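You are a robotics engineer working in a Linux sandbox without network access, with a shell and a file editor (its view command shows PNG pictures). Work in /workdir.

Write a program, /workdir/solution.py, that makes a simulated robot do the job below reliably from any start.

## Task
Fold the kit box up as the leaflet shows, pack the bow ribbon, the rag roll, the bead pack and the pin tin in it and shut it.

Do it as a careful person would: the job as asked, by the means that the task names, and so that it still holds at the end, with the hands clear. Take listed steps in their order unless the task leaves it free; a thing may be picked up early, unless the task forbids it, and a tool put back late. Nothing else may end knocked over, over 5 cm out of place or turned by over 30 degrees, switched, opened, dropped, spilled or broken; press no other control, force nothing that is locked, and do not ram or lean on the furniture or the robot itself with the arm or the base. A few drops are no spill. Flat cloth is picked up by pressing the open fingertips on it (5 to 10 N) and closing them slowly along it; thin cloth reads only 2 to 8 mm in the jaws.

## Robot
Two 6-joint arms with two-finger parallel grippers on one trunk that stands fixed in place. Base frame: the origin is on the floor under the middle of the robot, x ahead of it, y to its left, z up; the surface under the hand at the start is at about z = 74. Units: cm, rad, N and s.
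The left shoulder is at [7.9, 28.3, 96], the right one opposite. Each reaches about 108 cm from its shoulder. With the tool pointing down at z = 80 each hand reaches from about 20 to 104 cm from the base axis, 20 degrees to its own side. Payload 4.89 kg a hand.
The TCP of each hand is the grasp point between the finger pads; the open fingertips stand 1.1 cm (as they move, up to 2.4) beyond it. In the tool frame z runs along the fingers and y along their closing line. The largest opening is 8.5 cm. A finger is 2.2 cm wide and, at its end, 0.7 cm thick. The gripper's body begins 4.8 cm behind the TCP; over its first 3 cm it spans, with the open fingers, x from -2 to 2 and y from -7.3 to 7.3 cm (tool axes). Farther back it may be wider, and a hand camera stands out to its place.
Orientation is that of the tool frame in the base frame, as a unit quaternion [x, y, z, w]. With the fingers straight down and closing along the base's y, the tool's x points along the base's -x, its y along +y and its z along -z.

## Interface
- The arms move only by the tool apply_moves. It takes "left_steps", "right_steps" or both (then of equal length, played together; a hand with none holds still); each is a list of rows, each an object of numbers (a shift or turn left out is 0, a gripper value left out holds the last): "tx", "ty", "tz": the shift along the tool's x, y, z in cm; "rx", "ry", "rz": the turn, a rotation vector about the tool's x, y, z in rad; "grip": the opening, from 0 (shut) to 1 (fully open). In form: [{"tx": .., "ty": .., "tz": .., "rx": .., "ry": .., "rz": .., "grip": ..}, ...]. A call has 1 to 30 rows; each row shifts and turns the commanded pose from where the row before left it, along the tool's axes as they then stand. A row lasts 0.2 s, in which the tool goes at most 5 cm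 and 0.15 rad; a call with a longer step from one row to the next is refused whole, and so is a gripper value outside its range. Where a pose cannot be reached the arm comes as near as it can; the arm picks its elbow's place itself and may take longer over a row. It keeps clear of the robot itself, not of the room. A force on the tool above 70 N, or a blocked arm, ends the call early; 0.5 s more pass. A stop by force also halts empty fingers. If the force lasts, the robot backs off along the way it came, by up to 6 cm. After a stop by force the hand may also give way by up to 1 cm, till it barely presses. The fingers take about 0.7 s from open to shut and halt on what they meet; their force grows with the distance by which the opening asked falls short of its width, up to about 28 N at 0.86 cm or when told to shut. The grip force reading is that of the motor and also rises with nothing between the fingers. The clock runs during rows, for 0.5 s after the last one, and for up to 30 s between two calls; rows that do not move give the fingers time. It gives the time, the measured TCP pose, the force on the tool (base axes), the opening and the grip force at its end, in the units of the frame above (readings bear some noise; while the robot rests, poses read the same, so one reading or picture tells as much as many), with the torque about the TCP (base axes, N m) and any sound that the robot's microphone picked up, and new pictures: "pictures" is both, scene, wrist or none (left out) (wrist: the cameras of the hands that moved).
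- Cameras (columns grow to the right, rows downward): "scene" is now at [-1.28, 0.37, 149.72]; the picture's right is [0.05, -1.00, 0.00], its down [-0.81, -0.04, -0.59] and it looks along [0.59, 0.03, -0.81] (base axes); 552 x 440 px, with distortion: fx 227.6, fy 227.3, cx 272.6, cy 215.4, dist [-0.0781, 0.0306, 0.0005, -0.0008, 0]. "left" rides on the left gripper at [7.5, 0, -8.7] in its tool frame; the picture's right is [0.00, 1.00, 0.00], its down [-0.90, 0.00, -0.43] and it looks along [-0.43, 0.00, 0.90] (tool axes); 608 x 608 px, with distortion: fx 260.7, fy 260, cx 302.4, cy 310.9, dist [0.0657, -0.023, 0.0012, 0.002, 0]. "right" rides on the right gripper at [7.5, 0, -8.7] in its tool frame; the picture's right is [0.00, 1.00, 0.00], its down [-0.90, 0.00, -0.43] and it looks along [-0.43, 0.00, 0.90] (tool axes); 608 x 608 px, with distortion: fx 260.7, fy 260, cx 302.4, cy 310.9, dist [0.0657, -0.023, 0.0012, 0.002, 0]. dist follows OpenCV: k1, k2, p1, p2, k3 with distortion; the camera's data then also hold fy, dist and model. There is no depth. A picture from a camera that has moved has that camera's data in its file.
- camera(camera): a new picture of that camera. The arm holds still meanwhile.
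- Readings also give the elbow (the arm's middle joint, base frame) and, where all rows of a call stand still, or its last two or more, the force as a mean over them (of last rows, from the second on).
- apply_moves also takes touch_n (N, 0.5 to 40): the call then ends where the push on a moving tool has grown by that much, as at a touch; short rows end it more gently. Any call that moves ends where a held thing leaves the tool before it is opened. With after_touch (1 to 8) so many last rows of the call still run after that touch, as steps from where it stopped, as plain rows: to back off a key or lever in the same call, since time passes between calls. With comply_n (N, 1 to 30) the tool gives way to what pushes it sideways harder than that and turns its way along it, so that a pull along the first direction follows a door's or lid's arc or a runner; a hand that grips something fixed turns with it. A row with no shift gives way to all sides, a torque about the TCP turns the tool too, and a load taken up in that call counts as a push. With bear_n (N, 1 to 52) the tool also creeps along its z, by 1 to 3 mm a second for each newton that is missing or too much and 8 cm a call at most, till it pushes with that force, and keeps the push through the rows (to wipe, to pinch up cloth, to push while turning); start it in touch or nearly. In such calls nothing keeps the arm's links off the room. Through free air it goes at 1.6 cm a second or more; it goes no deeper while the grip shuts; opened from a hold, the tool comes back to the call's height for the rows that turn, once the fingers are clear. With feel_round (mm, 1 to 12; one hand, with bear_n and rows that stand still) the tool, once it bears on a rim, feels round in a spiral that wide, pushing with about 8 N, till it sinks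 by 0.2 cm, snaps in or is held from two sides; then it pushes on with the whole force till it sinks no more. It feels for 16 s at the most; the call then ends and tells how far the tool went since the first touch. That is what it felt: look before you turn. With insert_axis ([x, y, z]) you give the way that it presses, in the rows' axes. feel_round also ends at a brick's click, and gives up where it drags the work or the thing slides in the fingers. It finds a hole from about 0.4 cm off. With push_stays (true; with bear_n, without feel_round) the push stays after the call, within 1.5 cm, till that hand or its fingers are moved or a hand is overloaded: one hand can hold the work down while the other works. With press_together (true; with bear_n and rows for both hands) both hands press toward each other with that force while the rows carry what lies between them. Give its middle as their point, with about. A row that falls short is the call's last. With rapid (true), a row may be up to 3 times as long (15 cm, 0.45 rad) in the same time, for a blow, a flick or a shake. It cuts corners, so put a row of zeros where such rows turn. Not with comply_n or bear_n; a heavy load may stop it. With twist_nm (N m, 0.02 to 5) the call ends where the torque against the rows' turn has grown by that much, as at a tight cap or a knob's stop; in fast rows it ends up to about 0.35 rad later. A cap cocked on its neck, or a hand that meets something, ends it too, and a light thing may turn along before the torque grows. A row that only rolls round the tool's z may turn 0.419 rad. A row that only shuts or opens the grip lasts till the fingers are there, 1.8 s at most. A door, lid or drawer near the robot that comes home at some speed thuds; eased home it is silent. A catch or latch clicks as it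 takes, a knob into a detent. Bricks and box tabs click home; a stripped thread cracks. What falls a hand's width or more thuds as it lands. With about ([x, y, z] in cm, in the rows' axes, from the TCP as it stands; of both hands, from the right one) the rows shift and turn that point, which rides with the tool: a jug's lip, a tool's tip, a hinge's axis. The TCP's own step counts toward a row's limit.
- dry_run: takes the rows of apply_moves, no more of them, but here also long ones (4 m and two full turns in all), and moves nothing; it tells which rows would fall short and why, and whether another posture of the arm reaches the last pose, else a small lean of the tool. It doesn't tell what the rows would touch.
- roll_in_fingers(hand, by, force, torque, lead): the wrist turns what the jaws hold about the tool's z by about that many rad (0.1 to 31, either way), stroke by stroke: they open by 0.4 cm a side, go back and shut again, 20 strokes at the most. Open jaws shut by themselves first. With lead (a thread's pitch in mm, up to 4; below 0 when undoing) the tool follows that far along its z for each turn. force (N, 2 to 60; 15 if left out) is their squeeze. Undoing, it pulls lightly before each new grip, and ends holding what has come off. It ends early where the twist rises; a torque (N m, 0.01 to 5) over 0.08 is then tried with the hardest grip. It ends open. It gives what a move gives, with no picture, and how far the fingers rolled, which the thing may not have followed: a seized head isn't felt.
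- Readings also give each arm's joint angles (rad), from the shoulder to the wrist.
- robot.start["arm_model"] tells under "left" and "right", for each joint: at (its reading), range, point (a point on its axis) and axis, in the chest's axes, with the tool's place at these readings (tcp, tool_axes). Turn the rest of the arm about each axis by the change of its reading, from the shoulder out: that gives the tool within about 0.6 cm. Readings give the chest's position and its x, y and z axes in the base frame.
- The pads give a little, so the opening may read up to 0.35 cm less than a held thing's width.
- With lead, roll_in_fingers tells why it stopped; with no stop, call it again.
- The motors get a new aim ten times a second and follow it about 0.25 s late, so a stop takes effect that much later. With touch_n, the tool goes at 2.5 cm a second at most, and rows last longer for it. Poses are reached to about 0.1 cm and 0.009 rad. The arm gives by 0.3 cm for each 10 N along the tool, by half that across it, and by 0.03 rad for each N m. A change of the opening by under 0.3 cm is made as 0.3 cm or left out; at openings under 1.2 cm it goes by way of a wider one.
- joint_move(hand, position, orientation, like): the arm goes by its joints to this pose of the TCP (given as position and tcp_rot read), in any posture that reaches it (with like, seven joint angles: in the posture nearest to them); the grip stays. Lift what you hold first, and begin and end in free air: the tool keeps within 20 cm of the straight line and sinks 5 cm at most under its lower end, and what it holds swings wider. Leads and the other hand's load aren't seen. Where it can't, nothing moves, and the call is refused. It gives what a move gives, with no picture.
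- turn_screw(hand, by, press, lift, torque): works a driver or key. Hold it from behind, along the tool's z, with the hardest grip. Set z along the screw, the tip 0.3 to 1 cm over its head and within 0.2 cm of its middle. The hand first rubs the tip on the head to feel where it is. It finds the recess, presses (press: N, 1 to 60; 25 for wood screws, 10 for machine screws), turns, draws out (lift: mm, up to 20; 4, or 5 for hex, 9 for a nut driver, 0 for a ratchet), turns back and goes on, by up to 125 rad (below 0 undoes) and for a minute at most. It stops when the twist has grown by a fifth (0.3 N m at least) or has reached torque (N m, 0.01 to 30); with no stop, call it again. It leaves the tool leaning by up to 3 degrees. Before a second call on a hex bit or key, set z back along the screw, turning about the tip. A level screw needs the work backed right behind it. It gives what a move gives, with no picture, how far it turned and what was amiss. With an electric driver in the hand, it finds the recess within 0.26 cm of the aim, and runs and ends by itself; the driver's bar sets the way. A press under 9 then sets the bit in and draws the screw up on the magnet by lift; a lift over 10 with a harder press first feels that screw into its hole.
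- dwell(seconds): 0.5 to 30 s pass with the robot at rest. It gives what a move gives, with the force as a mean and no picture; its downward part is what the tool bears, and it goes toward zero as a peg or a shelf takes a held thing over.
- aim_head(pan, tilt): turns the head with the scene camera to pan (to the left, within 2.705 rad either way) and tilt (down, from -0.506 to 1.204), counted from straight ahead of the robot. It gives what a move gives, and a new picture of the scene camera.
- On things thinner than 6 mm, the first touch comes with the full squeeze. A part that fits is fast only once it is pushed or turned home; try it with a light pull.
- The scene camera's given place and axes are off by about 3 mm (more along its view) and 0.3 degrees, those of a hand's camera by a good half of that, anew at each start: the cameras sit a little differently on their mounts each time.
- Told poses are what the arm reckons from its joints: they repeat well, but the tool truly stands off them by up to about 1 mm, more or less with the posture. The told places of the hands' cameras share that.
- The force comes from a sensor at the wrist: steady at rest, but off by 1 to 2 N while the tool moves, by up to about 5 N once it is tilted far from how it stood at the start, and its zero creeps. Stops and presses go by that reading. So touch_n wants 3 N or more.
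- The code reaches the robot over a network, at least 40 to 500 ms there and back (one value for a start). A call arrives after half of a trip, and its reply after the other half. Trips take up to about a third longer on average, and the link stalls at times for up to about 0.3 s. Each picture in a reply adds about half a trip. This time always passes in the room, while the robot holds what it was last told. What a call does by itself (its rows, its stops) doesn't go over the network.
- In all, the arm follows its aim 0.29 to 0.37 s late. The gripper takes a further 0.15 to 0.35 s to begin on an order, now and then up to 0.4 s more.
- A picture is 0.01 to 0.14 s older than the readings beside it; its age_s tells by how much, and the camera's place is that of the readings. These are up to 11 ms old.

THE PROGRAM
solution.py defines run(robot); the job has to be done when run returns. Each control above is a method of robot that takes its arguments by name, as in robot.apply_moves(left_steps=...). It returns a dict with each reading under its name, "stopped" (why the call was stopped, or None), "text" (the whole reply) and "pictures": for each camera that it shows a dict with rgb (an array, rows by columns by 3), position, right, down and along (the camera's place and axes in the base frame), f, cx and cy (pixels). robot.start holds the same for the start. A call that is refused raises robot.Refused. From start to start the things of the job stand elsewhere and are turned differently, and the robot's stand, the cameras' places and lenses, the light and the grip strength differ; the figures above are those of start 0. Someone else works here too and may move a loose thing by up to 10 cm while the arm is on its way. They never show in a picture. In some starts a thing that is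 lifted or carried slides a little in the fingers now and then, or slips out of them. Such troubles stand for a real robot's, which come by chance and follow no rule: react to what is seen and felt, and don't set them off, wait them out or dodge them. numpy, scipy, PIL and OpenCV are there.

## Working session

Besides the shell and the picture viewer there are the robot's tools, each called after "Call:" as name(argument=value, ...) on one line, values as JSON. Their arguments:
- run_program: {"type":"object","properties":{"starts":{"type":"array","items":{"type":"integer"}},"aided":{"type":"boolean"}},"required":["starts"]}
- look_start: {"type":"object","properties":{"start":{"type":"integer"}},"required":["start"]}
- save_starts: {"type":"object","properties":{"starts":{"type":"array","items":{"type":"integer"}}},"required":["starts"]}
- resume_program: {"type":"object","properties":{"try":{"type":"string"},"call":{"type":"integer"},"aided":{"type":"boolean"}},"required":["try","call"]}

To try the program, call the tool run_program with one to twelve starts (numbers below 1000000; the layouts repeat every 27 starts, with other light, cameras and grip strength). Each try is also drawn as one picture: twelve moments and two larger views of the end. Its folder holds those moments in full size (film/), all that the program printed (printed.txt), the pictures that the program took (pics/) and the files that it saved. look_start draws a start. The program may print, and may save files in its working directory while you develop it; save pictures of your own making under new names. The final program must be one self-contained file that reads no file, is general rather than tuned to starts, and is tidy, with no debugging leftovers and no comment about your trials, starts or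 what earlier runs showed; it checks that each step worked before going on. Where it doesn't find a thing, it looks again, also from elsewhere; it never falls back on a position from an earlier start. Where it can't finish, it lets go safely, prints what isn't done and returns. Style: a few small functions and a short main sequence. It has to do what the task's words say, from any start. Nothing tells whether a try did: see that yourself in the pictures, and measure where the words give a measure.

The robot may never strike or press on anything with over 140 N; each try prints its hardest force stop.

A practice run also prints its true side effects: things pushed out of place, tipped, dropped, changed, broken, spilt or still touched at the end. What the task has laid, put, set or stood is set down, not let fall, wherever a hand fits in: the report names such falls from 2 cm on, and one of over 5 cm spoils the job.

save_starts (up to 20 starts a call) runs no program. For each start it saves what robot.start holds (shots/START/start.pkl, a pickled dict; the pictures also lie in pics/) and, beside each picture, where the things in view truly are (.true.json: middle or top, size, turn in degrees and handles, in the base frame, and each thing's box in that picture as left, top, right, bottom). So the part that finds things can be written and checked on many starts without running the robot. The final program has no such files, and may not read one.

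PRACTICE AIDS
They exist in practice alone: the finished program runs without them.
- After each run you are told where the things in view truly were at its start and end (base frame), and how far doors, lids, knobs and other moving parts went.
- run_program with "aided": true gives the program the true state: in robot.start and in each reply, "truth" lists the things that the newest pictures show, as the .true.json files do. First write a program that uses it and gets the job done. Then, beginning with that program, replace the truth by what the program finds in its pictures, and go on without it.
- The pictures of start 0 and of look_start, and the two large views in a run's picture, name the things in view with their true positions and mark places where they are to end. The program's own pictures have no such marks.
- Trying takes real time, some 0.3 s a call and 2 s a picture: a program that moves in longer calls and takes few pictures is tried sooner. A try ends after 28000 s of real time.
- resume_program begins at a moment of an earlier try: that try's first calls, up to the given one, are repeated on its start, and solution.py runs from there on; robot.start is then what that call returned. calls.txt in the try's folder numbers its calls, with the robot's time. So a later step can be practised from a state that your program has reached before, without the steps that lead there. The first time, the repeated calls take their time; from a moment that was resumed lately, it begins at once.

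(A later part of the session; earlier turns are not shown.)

```bash
cd /workdir; cat mk.sh; cat src/a_geom.py; cat src/b_rig.py
```

```text
cd /workdir && cat src/[a-c]_*.py src/dev.py exp.py > solution.py && python3 -m pyflakes solution.py 2>/dev/null; python3 -c "import ast;ast.parse(open('solution.py').read())"
"""Fold the kit box, pack the four goods and shut the lid.

One hand pins the card to the table while the other sweeps a panel past its
place, so that it springs back to the wanted angle.  Units: cm, degrees, N.
"""
import itertools
import re

import cv2
import numpy as np
from scipy import ndimage, sparse
from scipy.optimize import least_squares
from scipy.sparse.csgraph import dijkstra
from scipy.spatial import cKDTree
from scipy.spatial.distance import cdist
from scipy.spatial.transform import Rotation

X, Y, Z = np.eye(3)
TABLE = 74.0
SIDE = {'left': 1, 'right': -1}
OTHER = {'left': 'right', 'right': 'left'}


class Failed(Exception):
    """A step cannot be done."""


# ---------------------------------------------------------------- geometry

def sin(a):
    return np.sin(np.radians(a))


def cos(a):
    return np.cos(np.radians(a))


def unit(v):
    return v / np.linalg.norm(v, axis=-1, keepdims=True)


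def rot(axis, angle):
    x, y, z = axis
    k = np.array([[0, -z, y], [z, 0, -x], [-y, x, 0]])
    return np.eye(3) + sin(angle) * k + (1 - cos(angle)) * k @ k


def heading(angle):
    return cos(angle) * X + sin(angle) * Y


def upright(x):
    """Tool axes with the fingers down and the camera toward x."""
    return np.column_stack([x, np.cross(-Z, x), -Z])


def tip_length(gap):
    """How far the fingertips stand beyond the TCP."""
    return 0.96 * np.sqrt(5.715 ** 2 - (gap / 2 - 0.49) ** 2) - 3.042


def tip_corners(R, gap=0.0):
    half = gap / 2 + 0.5
    return np.array([[1.1, half, 0], [1.1, -half, 0], [-1.1, half, 0], [-1.1, -half, 0]]) @ R.T


def raised(pose, by):
    """A pose is (point between the fingertips, tool axes, opening)."""
    return pose[0] + by * Z, pose[1], pose[2]


def gaping(pose, gap):
    return pose[0], pose[1], gap


def backed(pose, by):
    return pose[0] - by * pose[1][:, 2], pose[1], pose[2]


def turned(pose, point, axis, angle):
    R = rot(axis, angle)
    return point + R @ (pose[0] - point), R @ pose[1], pose[2]


def stack(poses):
    return tuple(np.array(part, float) for part in zip(*poses))


# ---------------------------------------------------------------- arm model

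def shoulder(hand):
    return np.array([6.0, 42.0 * SIDE[hand], 96.0])


def wrist_axes(hand, tip, z, gap):
    """Wrist centre, normal of the arm's plane and axis of the fifth joint."""
    w = tip - (24.2 + tip_length(gap))[:, None] * z
    v = w - shoulder(hand)
    a = np.arctan2(v[:, 1], v[:, 0]) + np.arcsin(np.clip(13.4 * SIDE[hand] / np.hypot(v[:, 0], v[:, 1]), -1, 1))
    n = np.column_stack([-np.sin(a), np.cos(a), 0 * a])
    return w, n, unit(np.cross(z, n))


def wrist_roll(hand, tip, R, gap):
    e = wrist_axes(hand, tip, R[:, :, 2], gap)[2]
    return np.arctan2((e * R[:, :, 1]).sum(1), -(e * R[:, :, 0]).sum(1))


# Spheres of the hand: x, y, z in the tool's axes, radius, and how y follows the opening.
FINGER = [(0, 0.3, 1.3, 0.8, 0.5), (0, 0.5, -0.3, 1.0, 0.5), (0, 1.3, -2.6, 1.5, 0.47),
          (0, 3.2, -4.6, 1.6, 0.33), (0, 5.0, -6.5, 1.6, 0.14), (0, 2.2, -9.0, 2.5, 0.25)]
HAND = np.array([(x, s * y, z, r, s * k) for x, y, z, r, k in FINGER for s in (1, -1)]
                + [(0, 0, -6.8, 2.4, 0), (8.5, 0, -10.2, 2.2, 0), (5.3, 0, -11.7, 1.4, 0), (-3.8, 0, -10.4, 2.4, 0)]
                + [(0, 0, z, 4.1, 0) for z in (-13, -16.5, -20, -24, -28)])
TIPS = 4
RADII = np.r_[HAND[:, 3], 4.3, 5.0, 4.3, 4.3, 4.3, 5.0, [4.6] * 8, [6.2] * 9]


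def arm_spheres(hand, poses):
    """Sphere centres from the fingertips to the shoulder, and the room left in the joints."""
    tip, R, gap = stack(poses)
    z, side, home = R[:, :, 2], SIDE[hand], shoulder(hand)
    local = np.repeat(HAND[None, :, :3], len(tip), 0)
    local[:, :, 1] += gap[:, None] * HAND[:, 4]
    local[:, :, 2] -= np.where(HAND[:, 2] > -5, 2.4, tip_length(gap)[:, None])
    w, n, e = wrist_axes(hand, tip, z, gap)
    inward = -side * n
    wrist = w - 10 * e - 12.7 * inward
    v = wrist - 0.7 * inward - home
    far = np.linalg.norm(v, axis=1)
    along = np.clip((far ** 2 + 42.5 ** 2 - 39.2 ** 2) / (2 * far), -42.5, 42.5)
    elbow = home + unit(v) * along[:, None] + np.cross(unit(v), n) * np.sqrt(42.5 ** 2 - along ** 2)[:, None]
    links = [w - 6.5 * e, w - 13 * e] + [wrist + k * inward for k in (10, 5.5, 1, -3)]
    links += [wrist + (elbow - wrist) * t for t in np.linspace(0.12, 0.88, 8)]
    links += [elbow, elbow + 7 * inward] + [elbow + (home - elbow) * t + 13.8 * inward for t in np.linspace(0, 1, 6)]
    links.append(home + 0 * w)
    centres = np.concatenate([tip[:, None] + local @ R.transpose(0, 2, 1), np.stack(links, 1)], 1)
    roll = np.abs(wrist_roll(hand, tip, R, gap))
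    return centres, np.min([81.0 - far, far - 17, 20 * (2.98 - roll)], 0)


def apart(a, b, ra=RADII, rb=RADII):
    """Least distance between two sets of spheres, each for several poses."""
    gaps = cdist(a.reshape(-1, 3), b.reshape(-1, 3)) - np.tile(ra, len(a))[:, None] - np.tile(rb, len(b))
    return gaps.min()


def blend(hand, a, b):
    """Poses from a to b on a straight line, rolling the wrist the way that its joint allows."""
    tip, R, gap = stack([a, b])
    roll = wrist_roll(hand, tip, R, gap)
    turn = abs(roll[1] - roll[0]) + np.linalg.norm(R[1, :, 2] - R[0, :, 2])
    t = np.linspace(0, 1, 2 + int(max(np.linalg.norm(tip[1] - tip[0]) / 3.3, turn / 0.1)))
    tips = tip[0] + np.outer(t, tip[1] - tip[0])
    z = unit(R[0, :, 2] + np.outer(t, R[1, :, 2] - R[0, :, 2]))
    gaps = np.full(len(t), gap[1])
    back = -wrist_axes(hand, tips, z, gaps)[2]
    f = (roll[0] + t * (roll[1] - roll[0]))[:, None]
    x = np.cos(f) * back + np.sin(f) * np.cross(z, back)
    return list(zip(tips, np.stack([x, np.cross(z, x), z], 2), gaps))[1:-1] + [b]


# ---------------------------------------------------------------- the box

def box_panels():
    """name: (parent, point on the crease, way from the crease, outline), all on the flat blank."""
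    def strip(half, y0, y1):
        return [(-half, y0), (-half, y1), (half, y1), (half, y0)]
    panels = {'base': (None, (0, 0), Y, strip(10.15, -9.16, 9.16)),
              'front': ('base', (0, -9.16), -Y, strip(10, -9.16, -14.46)),
              'top': ('front', (0, -14.46), -Y, strip(10, -14.46, -15.14)),
              'inner': ('top', (0, -15.14), -Y, strip(9.85, -15.14, -20.35)),
              'back': ('base', (0, 9.16), Y, strip(10, 9.16, 14.45)),
              'lid': ('back', (0, 14.45), Y, strip(9.7, 14.45, 31.75)),
              'flap': ('lid', (0, 31.75), Y, [(-9.3, 31.75), (-8.2, 36.25), (8.2, 36.25), (9.3, 31.75)])}
    wing = [(9.7, 15), (12.3, 17), (13.7, 19), (14.2, 20.5), (14.2, 29.3), (9.7, 31)]
    ear = [(10.4, 8.82), (10.4, 14.7), (14.4, 14.7), (15.4, 12.7), (15.4, 8.82)]
    for name, s in (('left', -1), ('right', 1)):
        panels[name + ' side'] = ('base', (10.15 * s, 0), s * X, [(x * s, y) for x, y in (
            (10.15, -8.82), (15.5, -8.82), (15.5, 8.82), (10.15, 8.82))])
        panels[name + ' wing'] = ('lid', (9.7 * s, 24.5), s * X, [(x * s, y) for x, y in wing])
        for end, t in (('front', -1), ('back', 1)):
            panels[f'{name} {end} ear'] = (name + ' side', (12.9 * s, 8.82 * t), t * Y, [(x * s, y * t) for x, y in ear])
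    return {name: (parent, np.r_[crease, 0.15], way, np.c_[outline, np.full(len(outline), 0.15)])
            for name, (parent, crease, way, outline) in panels.items()}


PANELS = box_panels()


def folded(name, angles):
    """Turn and shift that take a panel from the flat blank to its place in the box frame."""
    parent, crease, way, _ = PANELS[name]
    if parent is None:
        return np.eye(3), np.zeros(3)
    R, t = folded(parent, angles)
    turn = rot(np.cross(way, Z), angles[name])
    return R @ turn, R @ (crease - turn @ crease) + t


def on_panel(name, angles, points):
    R, t = folded(name, angles)
    return points @ R.T + t


def trace(outline, step):
    """Points along an open polyline."""
    return np.concatenate([np.linspace(a, b, 2 + int(np.linalg.norm(b - a) / step))
                           for a, b in zip(outline, outline[1:])])


def card_cloud(angles, skip=()):
    """Points on the panels that stand off the table."""
    points = [np.full((1, 3), -99.0)]
    for name, (_, _, _, outline) in PANELS.items():
        if name not in skip:
            middle = outline.mean(0)
            rings = [middle + k * (trace(np.r_[outline, outline[:1]], 0.7) - middle) for k in (1, 0.66, 0.33)]
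            points.append(on_panel(name, angles, np.concatenate(rings)))
    points = np.concatenate(points)
    return points[np.abs(points[:, 2]) > 0.8]


# ---------------------------------------------------------------- the robot and what it knows

class Cell:
    """The robot with its commanded poses, the box's state and the things to keep clear of."""

    def __init__(self, robot):
        self.robot, self.reply = robot, robot.start
        self.aim = {hand: self.measured(hand) for hand in SIDE}
        self.origin, self.yaw = np.array([0, 0, TABLE]), 0.0
        self.angles = dict.fromkeys(PANELS, 0.0)
        self.fixtures = np.zeros((1, 3))

    def measured(self, hand):
        R = Rotation.from_quat(self.reply[hand + '_tcp_rot']).as_matrix()
        gap = float(np.clip(self.reply[hand + '_finger_gap'], 0, 8.5))
        return self.reply[hand + '_position'] + tip_length(gap) * R[:, 2], R, gap

    def force(self, hand):
        return np.array(self.reply[hand + '_wrist_force'], float)

    def place(self, points):
        """Box frame to base frame."""
        return points @ rot(Z, self.yaw).T + self.origin

    def world(self, poses):
        B = rot(Z, self.yaw)
        return [(B @ tip + self.origin, B @ R, gap) for tip, R, gap in poses]

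    def rows(self, hand, poses, step):
        """Rows for apply_moves, each with the number of the pose that it leads to."""
        for k, ((tip0, R0, gap0), (tip1, R1, gap1)) in enumerate(zip([self.aim[hand]] + poses, poses)):
            shift = tip1 - tip_length(gap1) * R1[:, 2] - tip0 + tip_length(gap0) * R0[:, 2]
            turn = Rotation.from_matrix(R0.T @ R1).as_rotvec()
            n = 1 + int(max(np.linalg.norm(shift) / step, np.linalg.norm(turn) / 0.145))
            for i in range(n):
                axes = R0 @ Rotation.from_rotvec(turn * i / n).as_matrix()
                values = np.r_[axes.T @ shift / n, turn / n, gap1 / 8.5]
                yield k, dict(zip(('tx', 'ty', 'tz', 'rx', 'ry', 'rz', 'grip'), map(float, values)))

    def move(self, hand, poses, step=4.5, holding=False, **options):
        """Go through poses of the base frame; tells whether the last one was reached."""
        numbers, rows = zip(*self.rows(hand, poses, step))
        for i in range(0, len(rows), 30):
            self.reply = self.robot.apply_moves(**{hand + '_steps': list(rows[i:i + 30])}, **options)
            done = not self.reply['stopped'] and 'out of reach' not in self.reply['text']
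            if not done:
                break
        note(self, hand, done, options)
        if done and 'bear_n' not in options:
            self.aim[hand] = poses[-1]
            return True
        tip, R, gap = self.measured(hand)
        self.aim[hand] = tip + (tip_length(poses[-1][2]) - tip_length(gap)) * R[:, 2], R, poses[-1][2]
        lost = re.search(r'row (\d+).*left the tool', self.reply['text'])
        if lost and not holding:
            return self.move(hand, poses[numbers[min(i + int(lost[1]), len(rows) - 1)]:], step, **options)
        return done

    def work(self, hand, poses, step=4.5, **options):
        """Go through poses of the box frame, all the way."""
        if not self.move(hand, self.world(poses), step, **options):
            raise Failed(f'the {hand} arm was stopped: {self.reply["stopped"] or "out of reach"}')

    def obstacles(self, skip=()):
        return cKDTree(np.r_[self.fixtures, self.place(card_cloud(self.angles, skip))])

    def room(self, hand, poses, obstacles):
        """Spheres of the arm at these poses, and for each pose the least margin to things and joint ends."""
        centres, joints = arm_spheres(hand, poses)
        things = obstacles.query(centres[:, :35], distance_upper_bound=12)[0] - RADII[:35]
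        things[:, :TIPS] += 1.0
        table = centres[:, TIPS:, 2] - RADII[TIPS:] - TABLE
        own = np.linalg.norm(centres[:, :23, None] - centres[:, None, 38:], axis=3) - RADII[:23, None] - RADII[38:]
        return centres, np.min([joints, things.min(1), table.min(1), own.min((1, 2)) - 1], 0)

    def travel(self, hand, goal):
        """Go to a pose of the base frame through free air, round the other arm if need be."""
        start, obstacles = self.aim[hand], self.obstacles()
        other = arm_spheres(OTHER[hand], [self.aim[OTHER[hand]]])[0]

        def clearance(path):
            centres, room = self.room(hand, path, obstacles)
            return min(room.min(), apart(centres, other) - 1)
        wanted = min(1.5, clearance([start]), clearance([goal])) - 0.2
        middle, best = (start[0] + goal[0]) / 2, (-np.inf, None)
        back = unit((shoulder(hand) - middle) * [1, 1, 0])
        detours = [[]] + [[(middle + up * Z + near * back + aside * SIDE[hand] * np.cross(back, Z), R, goal[2])]
                          for aside in (0, 12, 24, -12) for near in (0, 12, -12, 24) for up in (0, 8, 16)
                          for R in (goal[1], start[1])]
        for via in detours:
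            stops = [start] + via + [goal]
            path = [pose for a, b in zip(stops, stops[1:]) for pose in blend(hand, a, b)]
            best = max(best, (clearance(path), path), key=lambda item: item[0])
            if best[0] >= wanted:
                break
        if best[0] < min(wanted, 0) - 0.5:
            raise Failed(f'no free way for the {hand} arm')
        if not self.move(hand, best[1]):
            raise Failed(f'the {hand} arm was stopped on its way')

    def park(self, hand):
        """Swing an arm aside, clear of the box and of the other arm."""
        way = (self.origin - shoulder(hand)) * [1, 1, 0]
        way = rot(Z, 42 * SIDE[hand]) @ unit(way)
        tip = shoulder(hand) + 48 * way + 8 * Z
        self.travel(hand, (tip, upright(-way), self.aim[hand][2]))

    def plan(self, jobs, pins=None, skip=(), fits=lambda job, pin: True):
        """Choose a hand, its path and the other hand's pin with the most room all round.

        jobs and pins are lists of (cost, poses in the box frame, ...).
        """
        def ranked(hand, options, obstacles):
            paths = [self.world(option[1]) for option in options]
            centres, room = self.room(hand, sum(paths, []), obstacles)
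            cuts = np.cumsum([len(path) for path in paths])[:-1]
            rated = [(min(r.min(), 2.5) - option[0], r.min(), c[:, :35], option)
                     for option, c, r in zip(options, np.split(centres, cuts), np.split(room, cuts))]
            return sorted(rated, key=lambda item: -item[0])
        best, soft, hard = (-np.inf,), self.obstacles(skip), self.obstacles()
        for hand in SIDE:
            holds = ranked(OTHER[hand], pins, hard)[:150] if pins else []
            for score, room, centres, job in ranked(hand, jobs, soft)[:80]:
                if not pins and score > best[0]:
                    best = score, room, hand, job, None
                for pin_score, pin_room, pin_centres, pin in holds:
                    least = min(room, pin_room, 2.5)
                    if least - job[0] - pin[0] > best[0] and fits(job, pin):
                        least = min(least, apart(centres, pin_centres, RADII[:35], RADII[:35]) - 0.5)
                        best = max(best, (least - job[0] - pin[0], least, hand, job, pin), key=lambda item: item[0])
        print('   plan', best[2], 'room %.1f' % best[1])
        if best[1] < 0.5: explain(self, best[2], self.world(best[3][1]), soft)
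        if best[1] < -0.3:
            raise Failed('no way to place the hands')
        return best[2:]
```

```bash
cd /workdir; cat src/c_fold.py; cat src/dev.py
```

```text
# ---------------------------------------------------------------- folding

def pin_options(spots, gaps=(8.0,)):
    """Open fingertips on the card, leaning about their closing line with the camera on top."""
    options = []
    for (x, y), way, lean, gap in itertools.product(spots, range(0, 360, 30), (10, 25, 38), gaps):
        R = rot(np.cross(Z, heading(way)), lean) @ upright(-heading(way))
        pose = np.array([x, y, 0.3 + 1.1 * sin(lean)]) - 1.1 * cos(lean) * heading(way), R, gap
        options.append((lean / 100 + (8 - gap) / 10, [pose, raised(pose, 7)], np.array([x, y, 0]), way, lean))
    return options


def press(cell, hand, pose, force=40):
    """Pin the card; the push stays while the other hand works."""
    cell.travel(hand, cell.world([raised(pose, 7)])[0])
    cell.work(hand, [raised(pose, 1.5), raised(pose, 0.05)], step=2)
    down = [float(v) for v in pose[1].T @ -Z]
    cell.move(hand, [cell.aim[hand]] * 8, bear_n=force, push_stays=True, insert_axis=down)


def release(cell, hand, by=7):
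    goal = raised(cell.aim[hand], by)
    if not cell.move(hand, [raised(cell.aim[hand], 1.5), goal], step=2):
        cell.move(hand, [goal], step=2)


def astride(crease, u, R0, inner, tilt, gap):
    """Jaws across a crease, tilted inward, with the inner fingertip at (out, up) of it."""
    R = rot(np.cross(u, Z), tilt) @ R0
    out, up = np.array(inner) + gap / 2 * np.array([cos(tilt), sin(tilt)])
    return crease * [1, 1, 0] + out * u + up * Z + 1.1 * np.sign(np.round(R0[2, 0], 3)) * R[:, 0], R, gap


def stroke(site, length, start, push=1.1, squeeze=0.6):
    """One finger pins the card, the other sticks to a low panel's edge and lifts it as the hand tilts."""
    inset, height = 7.9 - length * cos(start), max(length * sin(start), 0.2)
    poses = [astride(*site, (-inset, 0.3), -2, 8.5)]
    for tilt in np.r_[-2, -2, np.arange(-2, 20, 1.5)]:
        tip = np.array([-inset, 0.3 + 0.7 * sin(max(tilt, 0))])
        foot = tip + height * np.array([-sin(tilt), cos(tilt)]) - [0, 0.15]
        along = foot @ [cos(tilt), sin(tilt)]
        gap = np.sqrt(along ** 2 + length ** 2 - foot @ foot) - along
        poses.append(astride(*site, tip + [squeeze / 2 + push * sin(tilt), -push], tilt, gap - squeeze))
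    return poses


def scoop(site, length, start, over):
    """Pinch a panel between its edge and its inner face, so that it stands up in the jaws, and tilt it over."""
    height = min(length * sin(start) - 0.3, 2.4)

    def at(angle, gap):
        width = (0.3 + height * cos(angle)) / sin(angle)
        middle = length * cos(angle) + 0.15 * sin(angle) - width / 2
        return astride(*site, (middle - gap / 2, length * sin(angle) - height - SINK), 0, gap)
    angles = np.arange(start, 90.1, 0.5)
    widths = (0.3 + height * cos(angles)) / sin(angles)
    gaps = np.arange(widths[0] - LEAD, 1.2, -0.33)
    poses = [at(start, widths[0] + 1.2)] + [at(start, gaps[0] if len(gaps) else 0.0)] * 3
    angle = start
    for gap in gaps[1:]:
        poses.append(at(angle, gap))
        angle = np.interp(-gap - LEAD, -widths, angles)
        poses += [at(angle, gap)]
    poses += [at(a, 0.0) for a in np.r_[angle, np.linspace(angle, 90, 10)]]
    radius = length - height - SINK / 2
    return poses, [astride(*site, (-radius * sin(t), 0.15 + radius * cos(t)), t, 0.0) for t in np.linspace(0, over - 90, 12)]


def topple(site, length, start, over):
    """Shut fingertips press on a standing panel's edge and lead it down inward."""
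    return [astride(*site, (length * cos(a), 0.15 + length * sin(a) + 0.15 * abs(cos(a)) - np.interp(a, [90, 130], [0.35, 0.15])), 0, 0.0)
            for a in np.r_[start, np.linspace(start, over, 20)]]


def fold_up(cell, name, length, over, places):
    """Lift a wall, wing or flap and bend it over, till it stands by itself."""
    _, middle, u, _ = PANELS[name]
    across = np.cross(Z, u)
    family = [n for n in PANELS if name in (n, PANELS[n][0])]
    jobs = []
    for t, camera, lean in itertools.product(places, (1, -1), (-24, -12, 0, 12, 24)):
        site = middle + t * across, u, rot(u, lean) @ upright(camera * across)
        path = stroke(site, length, 0, 0, 0)
        jobs.append((abs(lean) / 15 + abs(t) / 10, [raised(path[0], 7), path[0], path[-1], scoop(site, length, 20, TILT)[1][-1]], site))
    hand, (_, path, site), _ = cell.plan(jobs, skip=family)
    cell.park(OTHER[hand])
    cell.travel(hand, cell.world(path[:1])[0])
    for _ in range(9):
        start = max(cell.angles[name], 0)
        if length * sin(start) < EDGE:
            first, *poses = stroke(site, length, start)
            cell.work(hand, [raised(first, 3), raised(first, 0.5), raised(first, -1.1)], step=2)
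            cell.move(hand, cell.world(poses))
            report(cell, hand, 'stroke', name)
            cell.move(hand, cell.world([raised(poses[-1], 1.1)[:2] + (8.5,)] * 3 + [raised(first, 6)]))
        elif start < 74:
            (first, *poses), tilts = scoop(site, length, start, TILT)
            cell.work(hand, [raised(first, 5), raised(first, 1.0), first], step=2)
            cell.move(hand, cell.world(poses))
            report(cell, hand, 'scooped f %.1f' % cell.reply[hand + '_finger_force'], name)
            cell.move(hand, cell.world(tilts))
            report(cell, hand, 'tilted', name)
            if over < 150:
                cell.robot.dwell(seconds=30)
            cell.move(hand, cell.world(tilts[::-2] + [tilts[0]] + [tilts[0][:2] + (4.0,)] * 3 + [raised(tilts[0], 5)[:2] + (4.0,)]))
        elif over < 150:
            return
        else:
            poses = topple(site, length, start, over)
            cell.work(hand, [raised(poses[0], 3)] * 4 + [raised(poses[0], 0.8)], step=2)
            cell.move(hand, cell.world(poses))
            report(cell, hand, 'toppled', name)
            cell.move(hand, cell.world([raised(p, 0.5) for p in poses[:4:-2]] + [raised(poses[0], 6)]))
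            report(cell, hand, '     rest', name)
            true_state(cell)
            return
        report(cell, hand, '     rest', name)
        true_state(cell)
    raise Failed(f'the {name} does not stand')


def ear_grip(name, angles, turn, camera):
    """Jaws on an ear's faces, with the fingers along its crease."""
    _, crease, way, _ = PANELS[name]
    out = np.sign(crease[0]) * X
    R, t = folded(name, {**angles, name: turn})
    x = camera * way
    grip = R @ (np.array([12.9 * out[0], crease[1], 0.15]) + 5.2 * way) + t, R @ np.column_stack([x, np.cross(-out, x), -out]), 0.0
    return grip


def fold_ear(cell, name, over=153, hold=10):
    start, side = cell.angles[name], PANELS[name][0]
    corner = PANELS[name][1] * Y + PANELS[side][1] * X
    jobs = []
    for camera in (1, -1):
        path = [ear_grip(name, cell.angles, a, camera) for a in np.linspace(start, over, 24)]
        jobs.append((0, [backed(gaping(path[0], 3), 7)] + path[::4] + path[-1:], path))
    pins = pin_options([(x, y) for x in (-4, 4) for y in (-17.5, 19, 27)])
    hand, (_, (above, *_), path), pin = cell.plan(jobs, pins, skip=[name, side])
    cell.park(hand)
    press(cell, OTHER[hand], pin[1][0], 25); print(pin[2:])
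    cell.travel(hand, cell.world([above])[0])
    cell.work(hand, [gaping(path[0], 3)] + path[:1] * 5, step=2)
    lifted = [raised(turned(pose, corner, X, 1.5 * np.sign(corner[1])), 0.25) for pose in path]
    cell.work(hand, lifted)
    report(cell, hand, 'roll', name, side)
    cell.robot.dwell(seconds=hold)
    end = int(np.interp(97, [start, over], [0, 23]))
    free = gaping(path[end], 3)
    cell.work(hand, lifted[:end:-1] + [path[end]] + [free] * 4 + [backed(free, 7)])
    release(cell, OTHER[hand])
    report(cell, hand, '   rest', name, side); true_state(cell)


def tip_over(cell, wall, over=92):
    """Hold a side wall and tip the box onto its front or back wall, so that the table folds that wall."""
    _, pivot, ahead, _ = PANELS[wall]
    axis, jobs = np.cross(Z, ahead), []
    for name, camera, lean, at in itertools.product(('left side', 'right side'), (1, -1), (25, 35, 45, 55), (5.0,)):
        _, crease, way, _ = PANELS[name]
        R, t = folded(name, cell.angles)
        x = camera * Y
        grip = R @ (crease + 2.4 * way + at * ahead) + t, R @ np.column_stack([x, np.cross(-way, x), -way]), 0.0
        grip = turned(grip, backed(grip, 1.2)[0], R @ Z * np.sign(R[0, 2] * axis[0]), -lean)
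        path = [raised(turned(grip, pivot, axis, a), 0.05) for a in np.linspace(0, over, 26)]
        above = gaping((grip[0] + 6 * R @ way, *grip[1:]), 3)
        jobs.append((abs(lean - 45) / 30, [above] + path[::5], path, (name, camera, lean, at)))
    hand, (_, (above, *_), path, info), _ = cell.plan(jobs, skip=[n for n in PANELS if 'side' in n or 'ear' in n]); print(info)
    cell.park(OTHER[hand])
    cell.travel(hand, cell.world([above])[0])
    cell.work(hand, [gaping(path[0], 3)] + path[:1] * 5, step=2)
    for i in range(1, 26, 5):
        cell.work(hand, path[i:i + 5]); report(cell, hand, 'tipped %.0f' % (over * (i + 4) / 25), wall)
    cell.robot.dwell(seconds=20)
    cell.work(hand, path[::-1] + [gaping(path[0], 3)] * 4 + [above])
    report(cell, hand, '   rest', wall); true_state(cell)


ROLL = ('front', 'top', 'inner')


def on_inner(front, top, inner, along, lift):
    return on_panel('inner', dict(zip(ROLL, (front, top, inner))), np.array([0, -15.14 - along, -lift]))


def finger_on(state, camera):
    """state: the three creases, distance along the inner wall, lift off it, lean, gap, finger (-1 outer, 1 inner)."""
    *place, lean, gap, finger = state
    turn = rot(X, -lean)
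    return on_inner(*place) - finger * gap / 2 * turn @ Y, turn @ upright(camera * X), gap


def gripping(front, top, inner, along, gap=0):
    return front, top, inner, along, -0.15, front + top + inner - 90, gap, 0


def squeezing(front, top, inner, less):
    """One fingertip on the inner wall and one on the front wall, equally far from their fold."""
    span = on_inner(front, top, inner, 3.5, 0) - on_panel('front', {'front': front}, np.array([0, -11, 0]))
    return front, top, inner, 3.5, -0.2, -np.degrees(np.arctan2(span[2], span[1])), np.linalg.norm(span) - less, 1


def through(keys, camera, n):
    keys = np.array(keys, float)
    return [finger_on(s, camera) for a, b in zip(keys, keys[1:]) for s in np.linspace(a, b, n + 1)[1:]]


def rolling(front, top, inner):
    """States of the front wall and of the hand, from the first grip till the inner wall hangs in the box."""
    return [(gripping(front, top, inner, 3.3), 0), (gripping(88, 12, 12, 3.3), 12), (gripping(91, 35, 29, 3.3), 10),
            ((91, 35, 29, 3.3, 0, 65, 0.3, -1), 1), ((91, 36, 30, 3.3, 0, 64, 3, -1), 8), ((91, 42, 33, 3.3, 0, 20, 3, -1), 10),
            ((91, 45, 35, 3.3, 0, -15, 3, -1), 8), ((91, 45, 35, 3.3, 0, -15, 0, -1), 10), ((91, 45, 35, 3.3, 0, 0, 0, 1), 5),
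            ((91, 45, 38, 3.3, 0, -2, 3, 1), 10), ((90, 90, 25, 3.3, -0.3, 18, 3, 1), 10), ((90, 70, 15, 3.3, 0, 0, 3, 1), 8),
            ((90, 70, 15, 3.3, 0, -2, 6.5, 1), 10), ((90, 72, 16, 3.3, 0, -35, 6.5, 1), 8), (squeezing(90, 76, 18, 0.2), 4),
            (squeezing(90, 90, 35, 0.5), 8), (squeezing(90, 90, 60, 0.5), 8)]


def pinching(camera, height, gap):
    return np.array([0, -8.82 + max(gap - 1, 0) / 2, height]), upright(camera * X), gap


def roll_in(cell):
    """Roll the inner wall over the ears and pinch it against the front wall."""
    now = [cell.angles[name] for name in ROLL]
    keys, jobs = rolling(*now), []
    for camera in (1, -1):
        path = [finger_on(gripping(*now, along, 3), camera) for along in (9, 3.3)] + [finger_on(key, camera) for key, _ in keys]
        jobs.append((0, path, camera))
    hand, (_, (outside, around, grip, *_), camera), _ = cell.plan(jobs, skip=ROLL + ('left front ear', 'right front ear'))
    cell.park(OTHER[hand])
    cell.travel(hand, cell.world([outside])[0])
    cell.work(hand, [around] + [grip] * 5, step=2)
    for i, ((a, _), (b, n)) in enumerate(zip(keys, keys[1:])):
        cell.move(hand, cell.world(through([a, b], camera, n)))
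        if i in (1, 8, 9, 12, 15): report(cell, hand, f'key {i + 1}', *ROLL)
    cell.move(hand, cell.world([pinching(camera, z, 3.2) for z in (2.2, 2.2, 2.2, 1.5, 0.9, 0.9)]
                               + [pinching(camera, 0.8, gap) for gap in (2.8, 2.4, 2, 1.6, 1.2, 0, 0, 0, 0, 0, 0)]))
    for lean in (0, 0, 6, -6, 0, 6, -6, 0):
        print('   gap', cell.reply[hand + '_finger_gap'])
        if cell.reply[hand + '_finger_gap'] < 1.15:
            break
        shut = pinching(camera, 0.8, 0)
        cell.move(hand, cell.world([turned(shut, shut[0], X, lean)] * 12))
    report(cell, hand, 'pinch', *ROLL)
    free = gaping(pinching(camera, 0.8, 0), 5)
    cell.move(hand, cell.world([free] * 4 + [raised(free, 9)]))
    report(cell, hand, 'rest', *ROLL); true_state(cell)
    top = np.array([0, -8.7, 4.0]), upright(camera * X), 0.0
    cell.move(hand, cell.world([raised(top, 5)] * 4 + [raised(top, 2), top, top, raised(top, 7)]), step=0.7)
    report(cell, hand, 'pressed', *ROLL); true_state(cell)


# ---------------------------------------------------------------- DEV
np.set_printoptions(precision=2, suppress=True, linewidth=200)
TRUE = {}
TNAME = {'front': 'front wall', 'top': 'wall top', 'inner': 'inner wall', 'back': 'back wall', 'flap': 'lid flap', 'left wing': 'left lid wing', 'right wing': 'right lid wing'}
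def absorb(reply):
    tr = reply.get('truth') or []
    if isinstance(tr, dict): tr = tr.get('things', [])
    new = {t['name']: t for t in tr}; TRUE.update(new)
    if reply.get('pictures'): NEW.clear(); NEW.update(new)
    return new
def note(cell, hand, done, options):
    absorb(cell.reply)
    extra = [l for l in cell.reply['text'].split('\n') if not l.startswith(('time', 'left_', 'right_', 'chest', 'head', 'left joints', 'right joints')) and 'changed by as much' not in l]
    if extra and ('bear_n' not in options or not done): print('   !', hand, ' | '.join(extra)[:300])
def report(cell, hand, tag, *names):
    new = absorb(cell.robot.camera(camera=hand)); B = rot(Z, cell.yaw)
    if any('kit box ' + TNAME.get(n, n) not in new for n in names): new.update(absorb(cell.robot.camera(camera=OTHER[hand])))
    print(f"[{cell.reply['time']:.0f}] {tag}:", ' '.join(f"{n}={new['kit box ' + TNAME.get(n, n)]['now']}" for n in dict.fromkeys(names) if 'kit box ' + TNAME.get(n, n) in new),
          'err', (cell.measured(hand)[0] - cell.aim[hand][0]) @ B, 'F', cell.force(hand) @ B, 'gap', cell.reply[hand + '_finger_gap'], cell.origin[:2], '%.1f' % cell.yaw)
def true_state(cell):
    for hand in ('scene', 'left', 'right'):
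        absorb(cell.robot.camera(camera=hand)) if hand == 'scene' and not NEW else None
    for n in PANELS:
        t = TRUE.get('kit box ' + TNAME.get(n, n))
        if t: cell.angles[n] = t['now']
    P, Q = [], []
    for n, (parent, crease, way, _) in PANELS.items():
        t = NEW.get('kit box ' + TNAME.get(n, n) if parent else 'kit box')
        if t and n in PIVOT: P.append(on_panel(parent or 'base', cell.angles, np.array([*PIVOT[n], 0.15]))[:2]); Q.append(t.get('pivot', t['centre'])[:2])
    P, Q = np.array(P), np.array(Q)
    if len(P) < 3: print('   few truths', len(P)); return
    p, q = P - P.mean(0), Q - Q.mean(0)
    cell.yaw = np.degrees(np.arctan2((p[:, 0] * q[:, 1] - p[:, 1] * q[:, 0]).sum(), (p * q).sum()))
    cell.origin = np.r_[Q.mean(0) - rot(Z, cell.yaw)[:2, :2] @ P.mean(0), TABLE]
NEW = {}
PIVOT = {'base': (0, 0), 'front': (0, -9.16), 'top': (0, -14.46), 'inner': (0, -15.14), 'back': (0, 9.16), 'lid': (0, 14.45), 'flap': (0, 31.75), 'left side': (-10.15, 0), 'right side': (10.15, 0), 'left wing': (-9.7, 23.1), 'right wing': (9.7, 23.1),
 'left front ear': (-12.88, -8.82), 'right front ear': (12.88, -8.82), 'left back ear': (-12.88, 8.82), 'right back ear': (12.88, 8.82)}
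def true_fixtures(cell, leaflet):
    pts = [np.array([[16, y, z] for y in range(-58, 59, 2) for z in (72, 76, 80)], float)]
    for n in ('goods board', 'bow ribbon', 'rag roll', 'bead pack', 'pin tin'):
        if n in TRUE:
            t = TRUE[n]; s = t['size']
            pts.append(np.array([[a, b, s[2] / 2] for a in np.linspace(-s[0] / 2, s[0] / 2, 12) for b in np.linspace(-s[1] / 2, s[1] / 2, 30)]) @ rot(Z, t['yaw']).T + t['centre'])
    x, y, yaw = leaflet
    pts.append(np.array([[a, s * 9.65 * (1 - z / 26.5), z] for a in np.linspace(-21, 21, 22) for z in np.linspace(0, 26.5, 15) for s in (1, -1)]) @ rot(Z, yaw).T + [x, y, TABLE])
    cell.fixtures = np.concatenate(pts)
def explain(cell, hand, poses, obstacles):
    centres, joints = arm_spheres(hand, poses)
    things = obstacles.query(centres[:, :35], distance_upper_bound=12)[0] - RADII[:35]; things[:, :TIPS] += 1
    table = centres[:, TIPS:, 2] - RADII[TIPS:] - TABLE
    print('      joints', joints, 'things', things.min(1), things.argmin(1), 'table', table.min(1))
```

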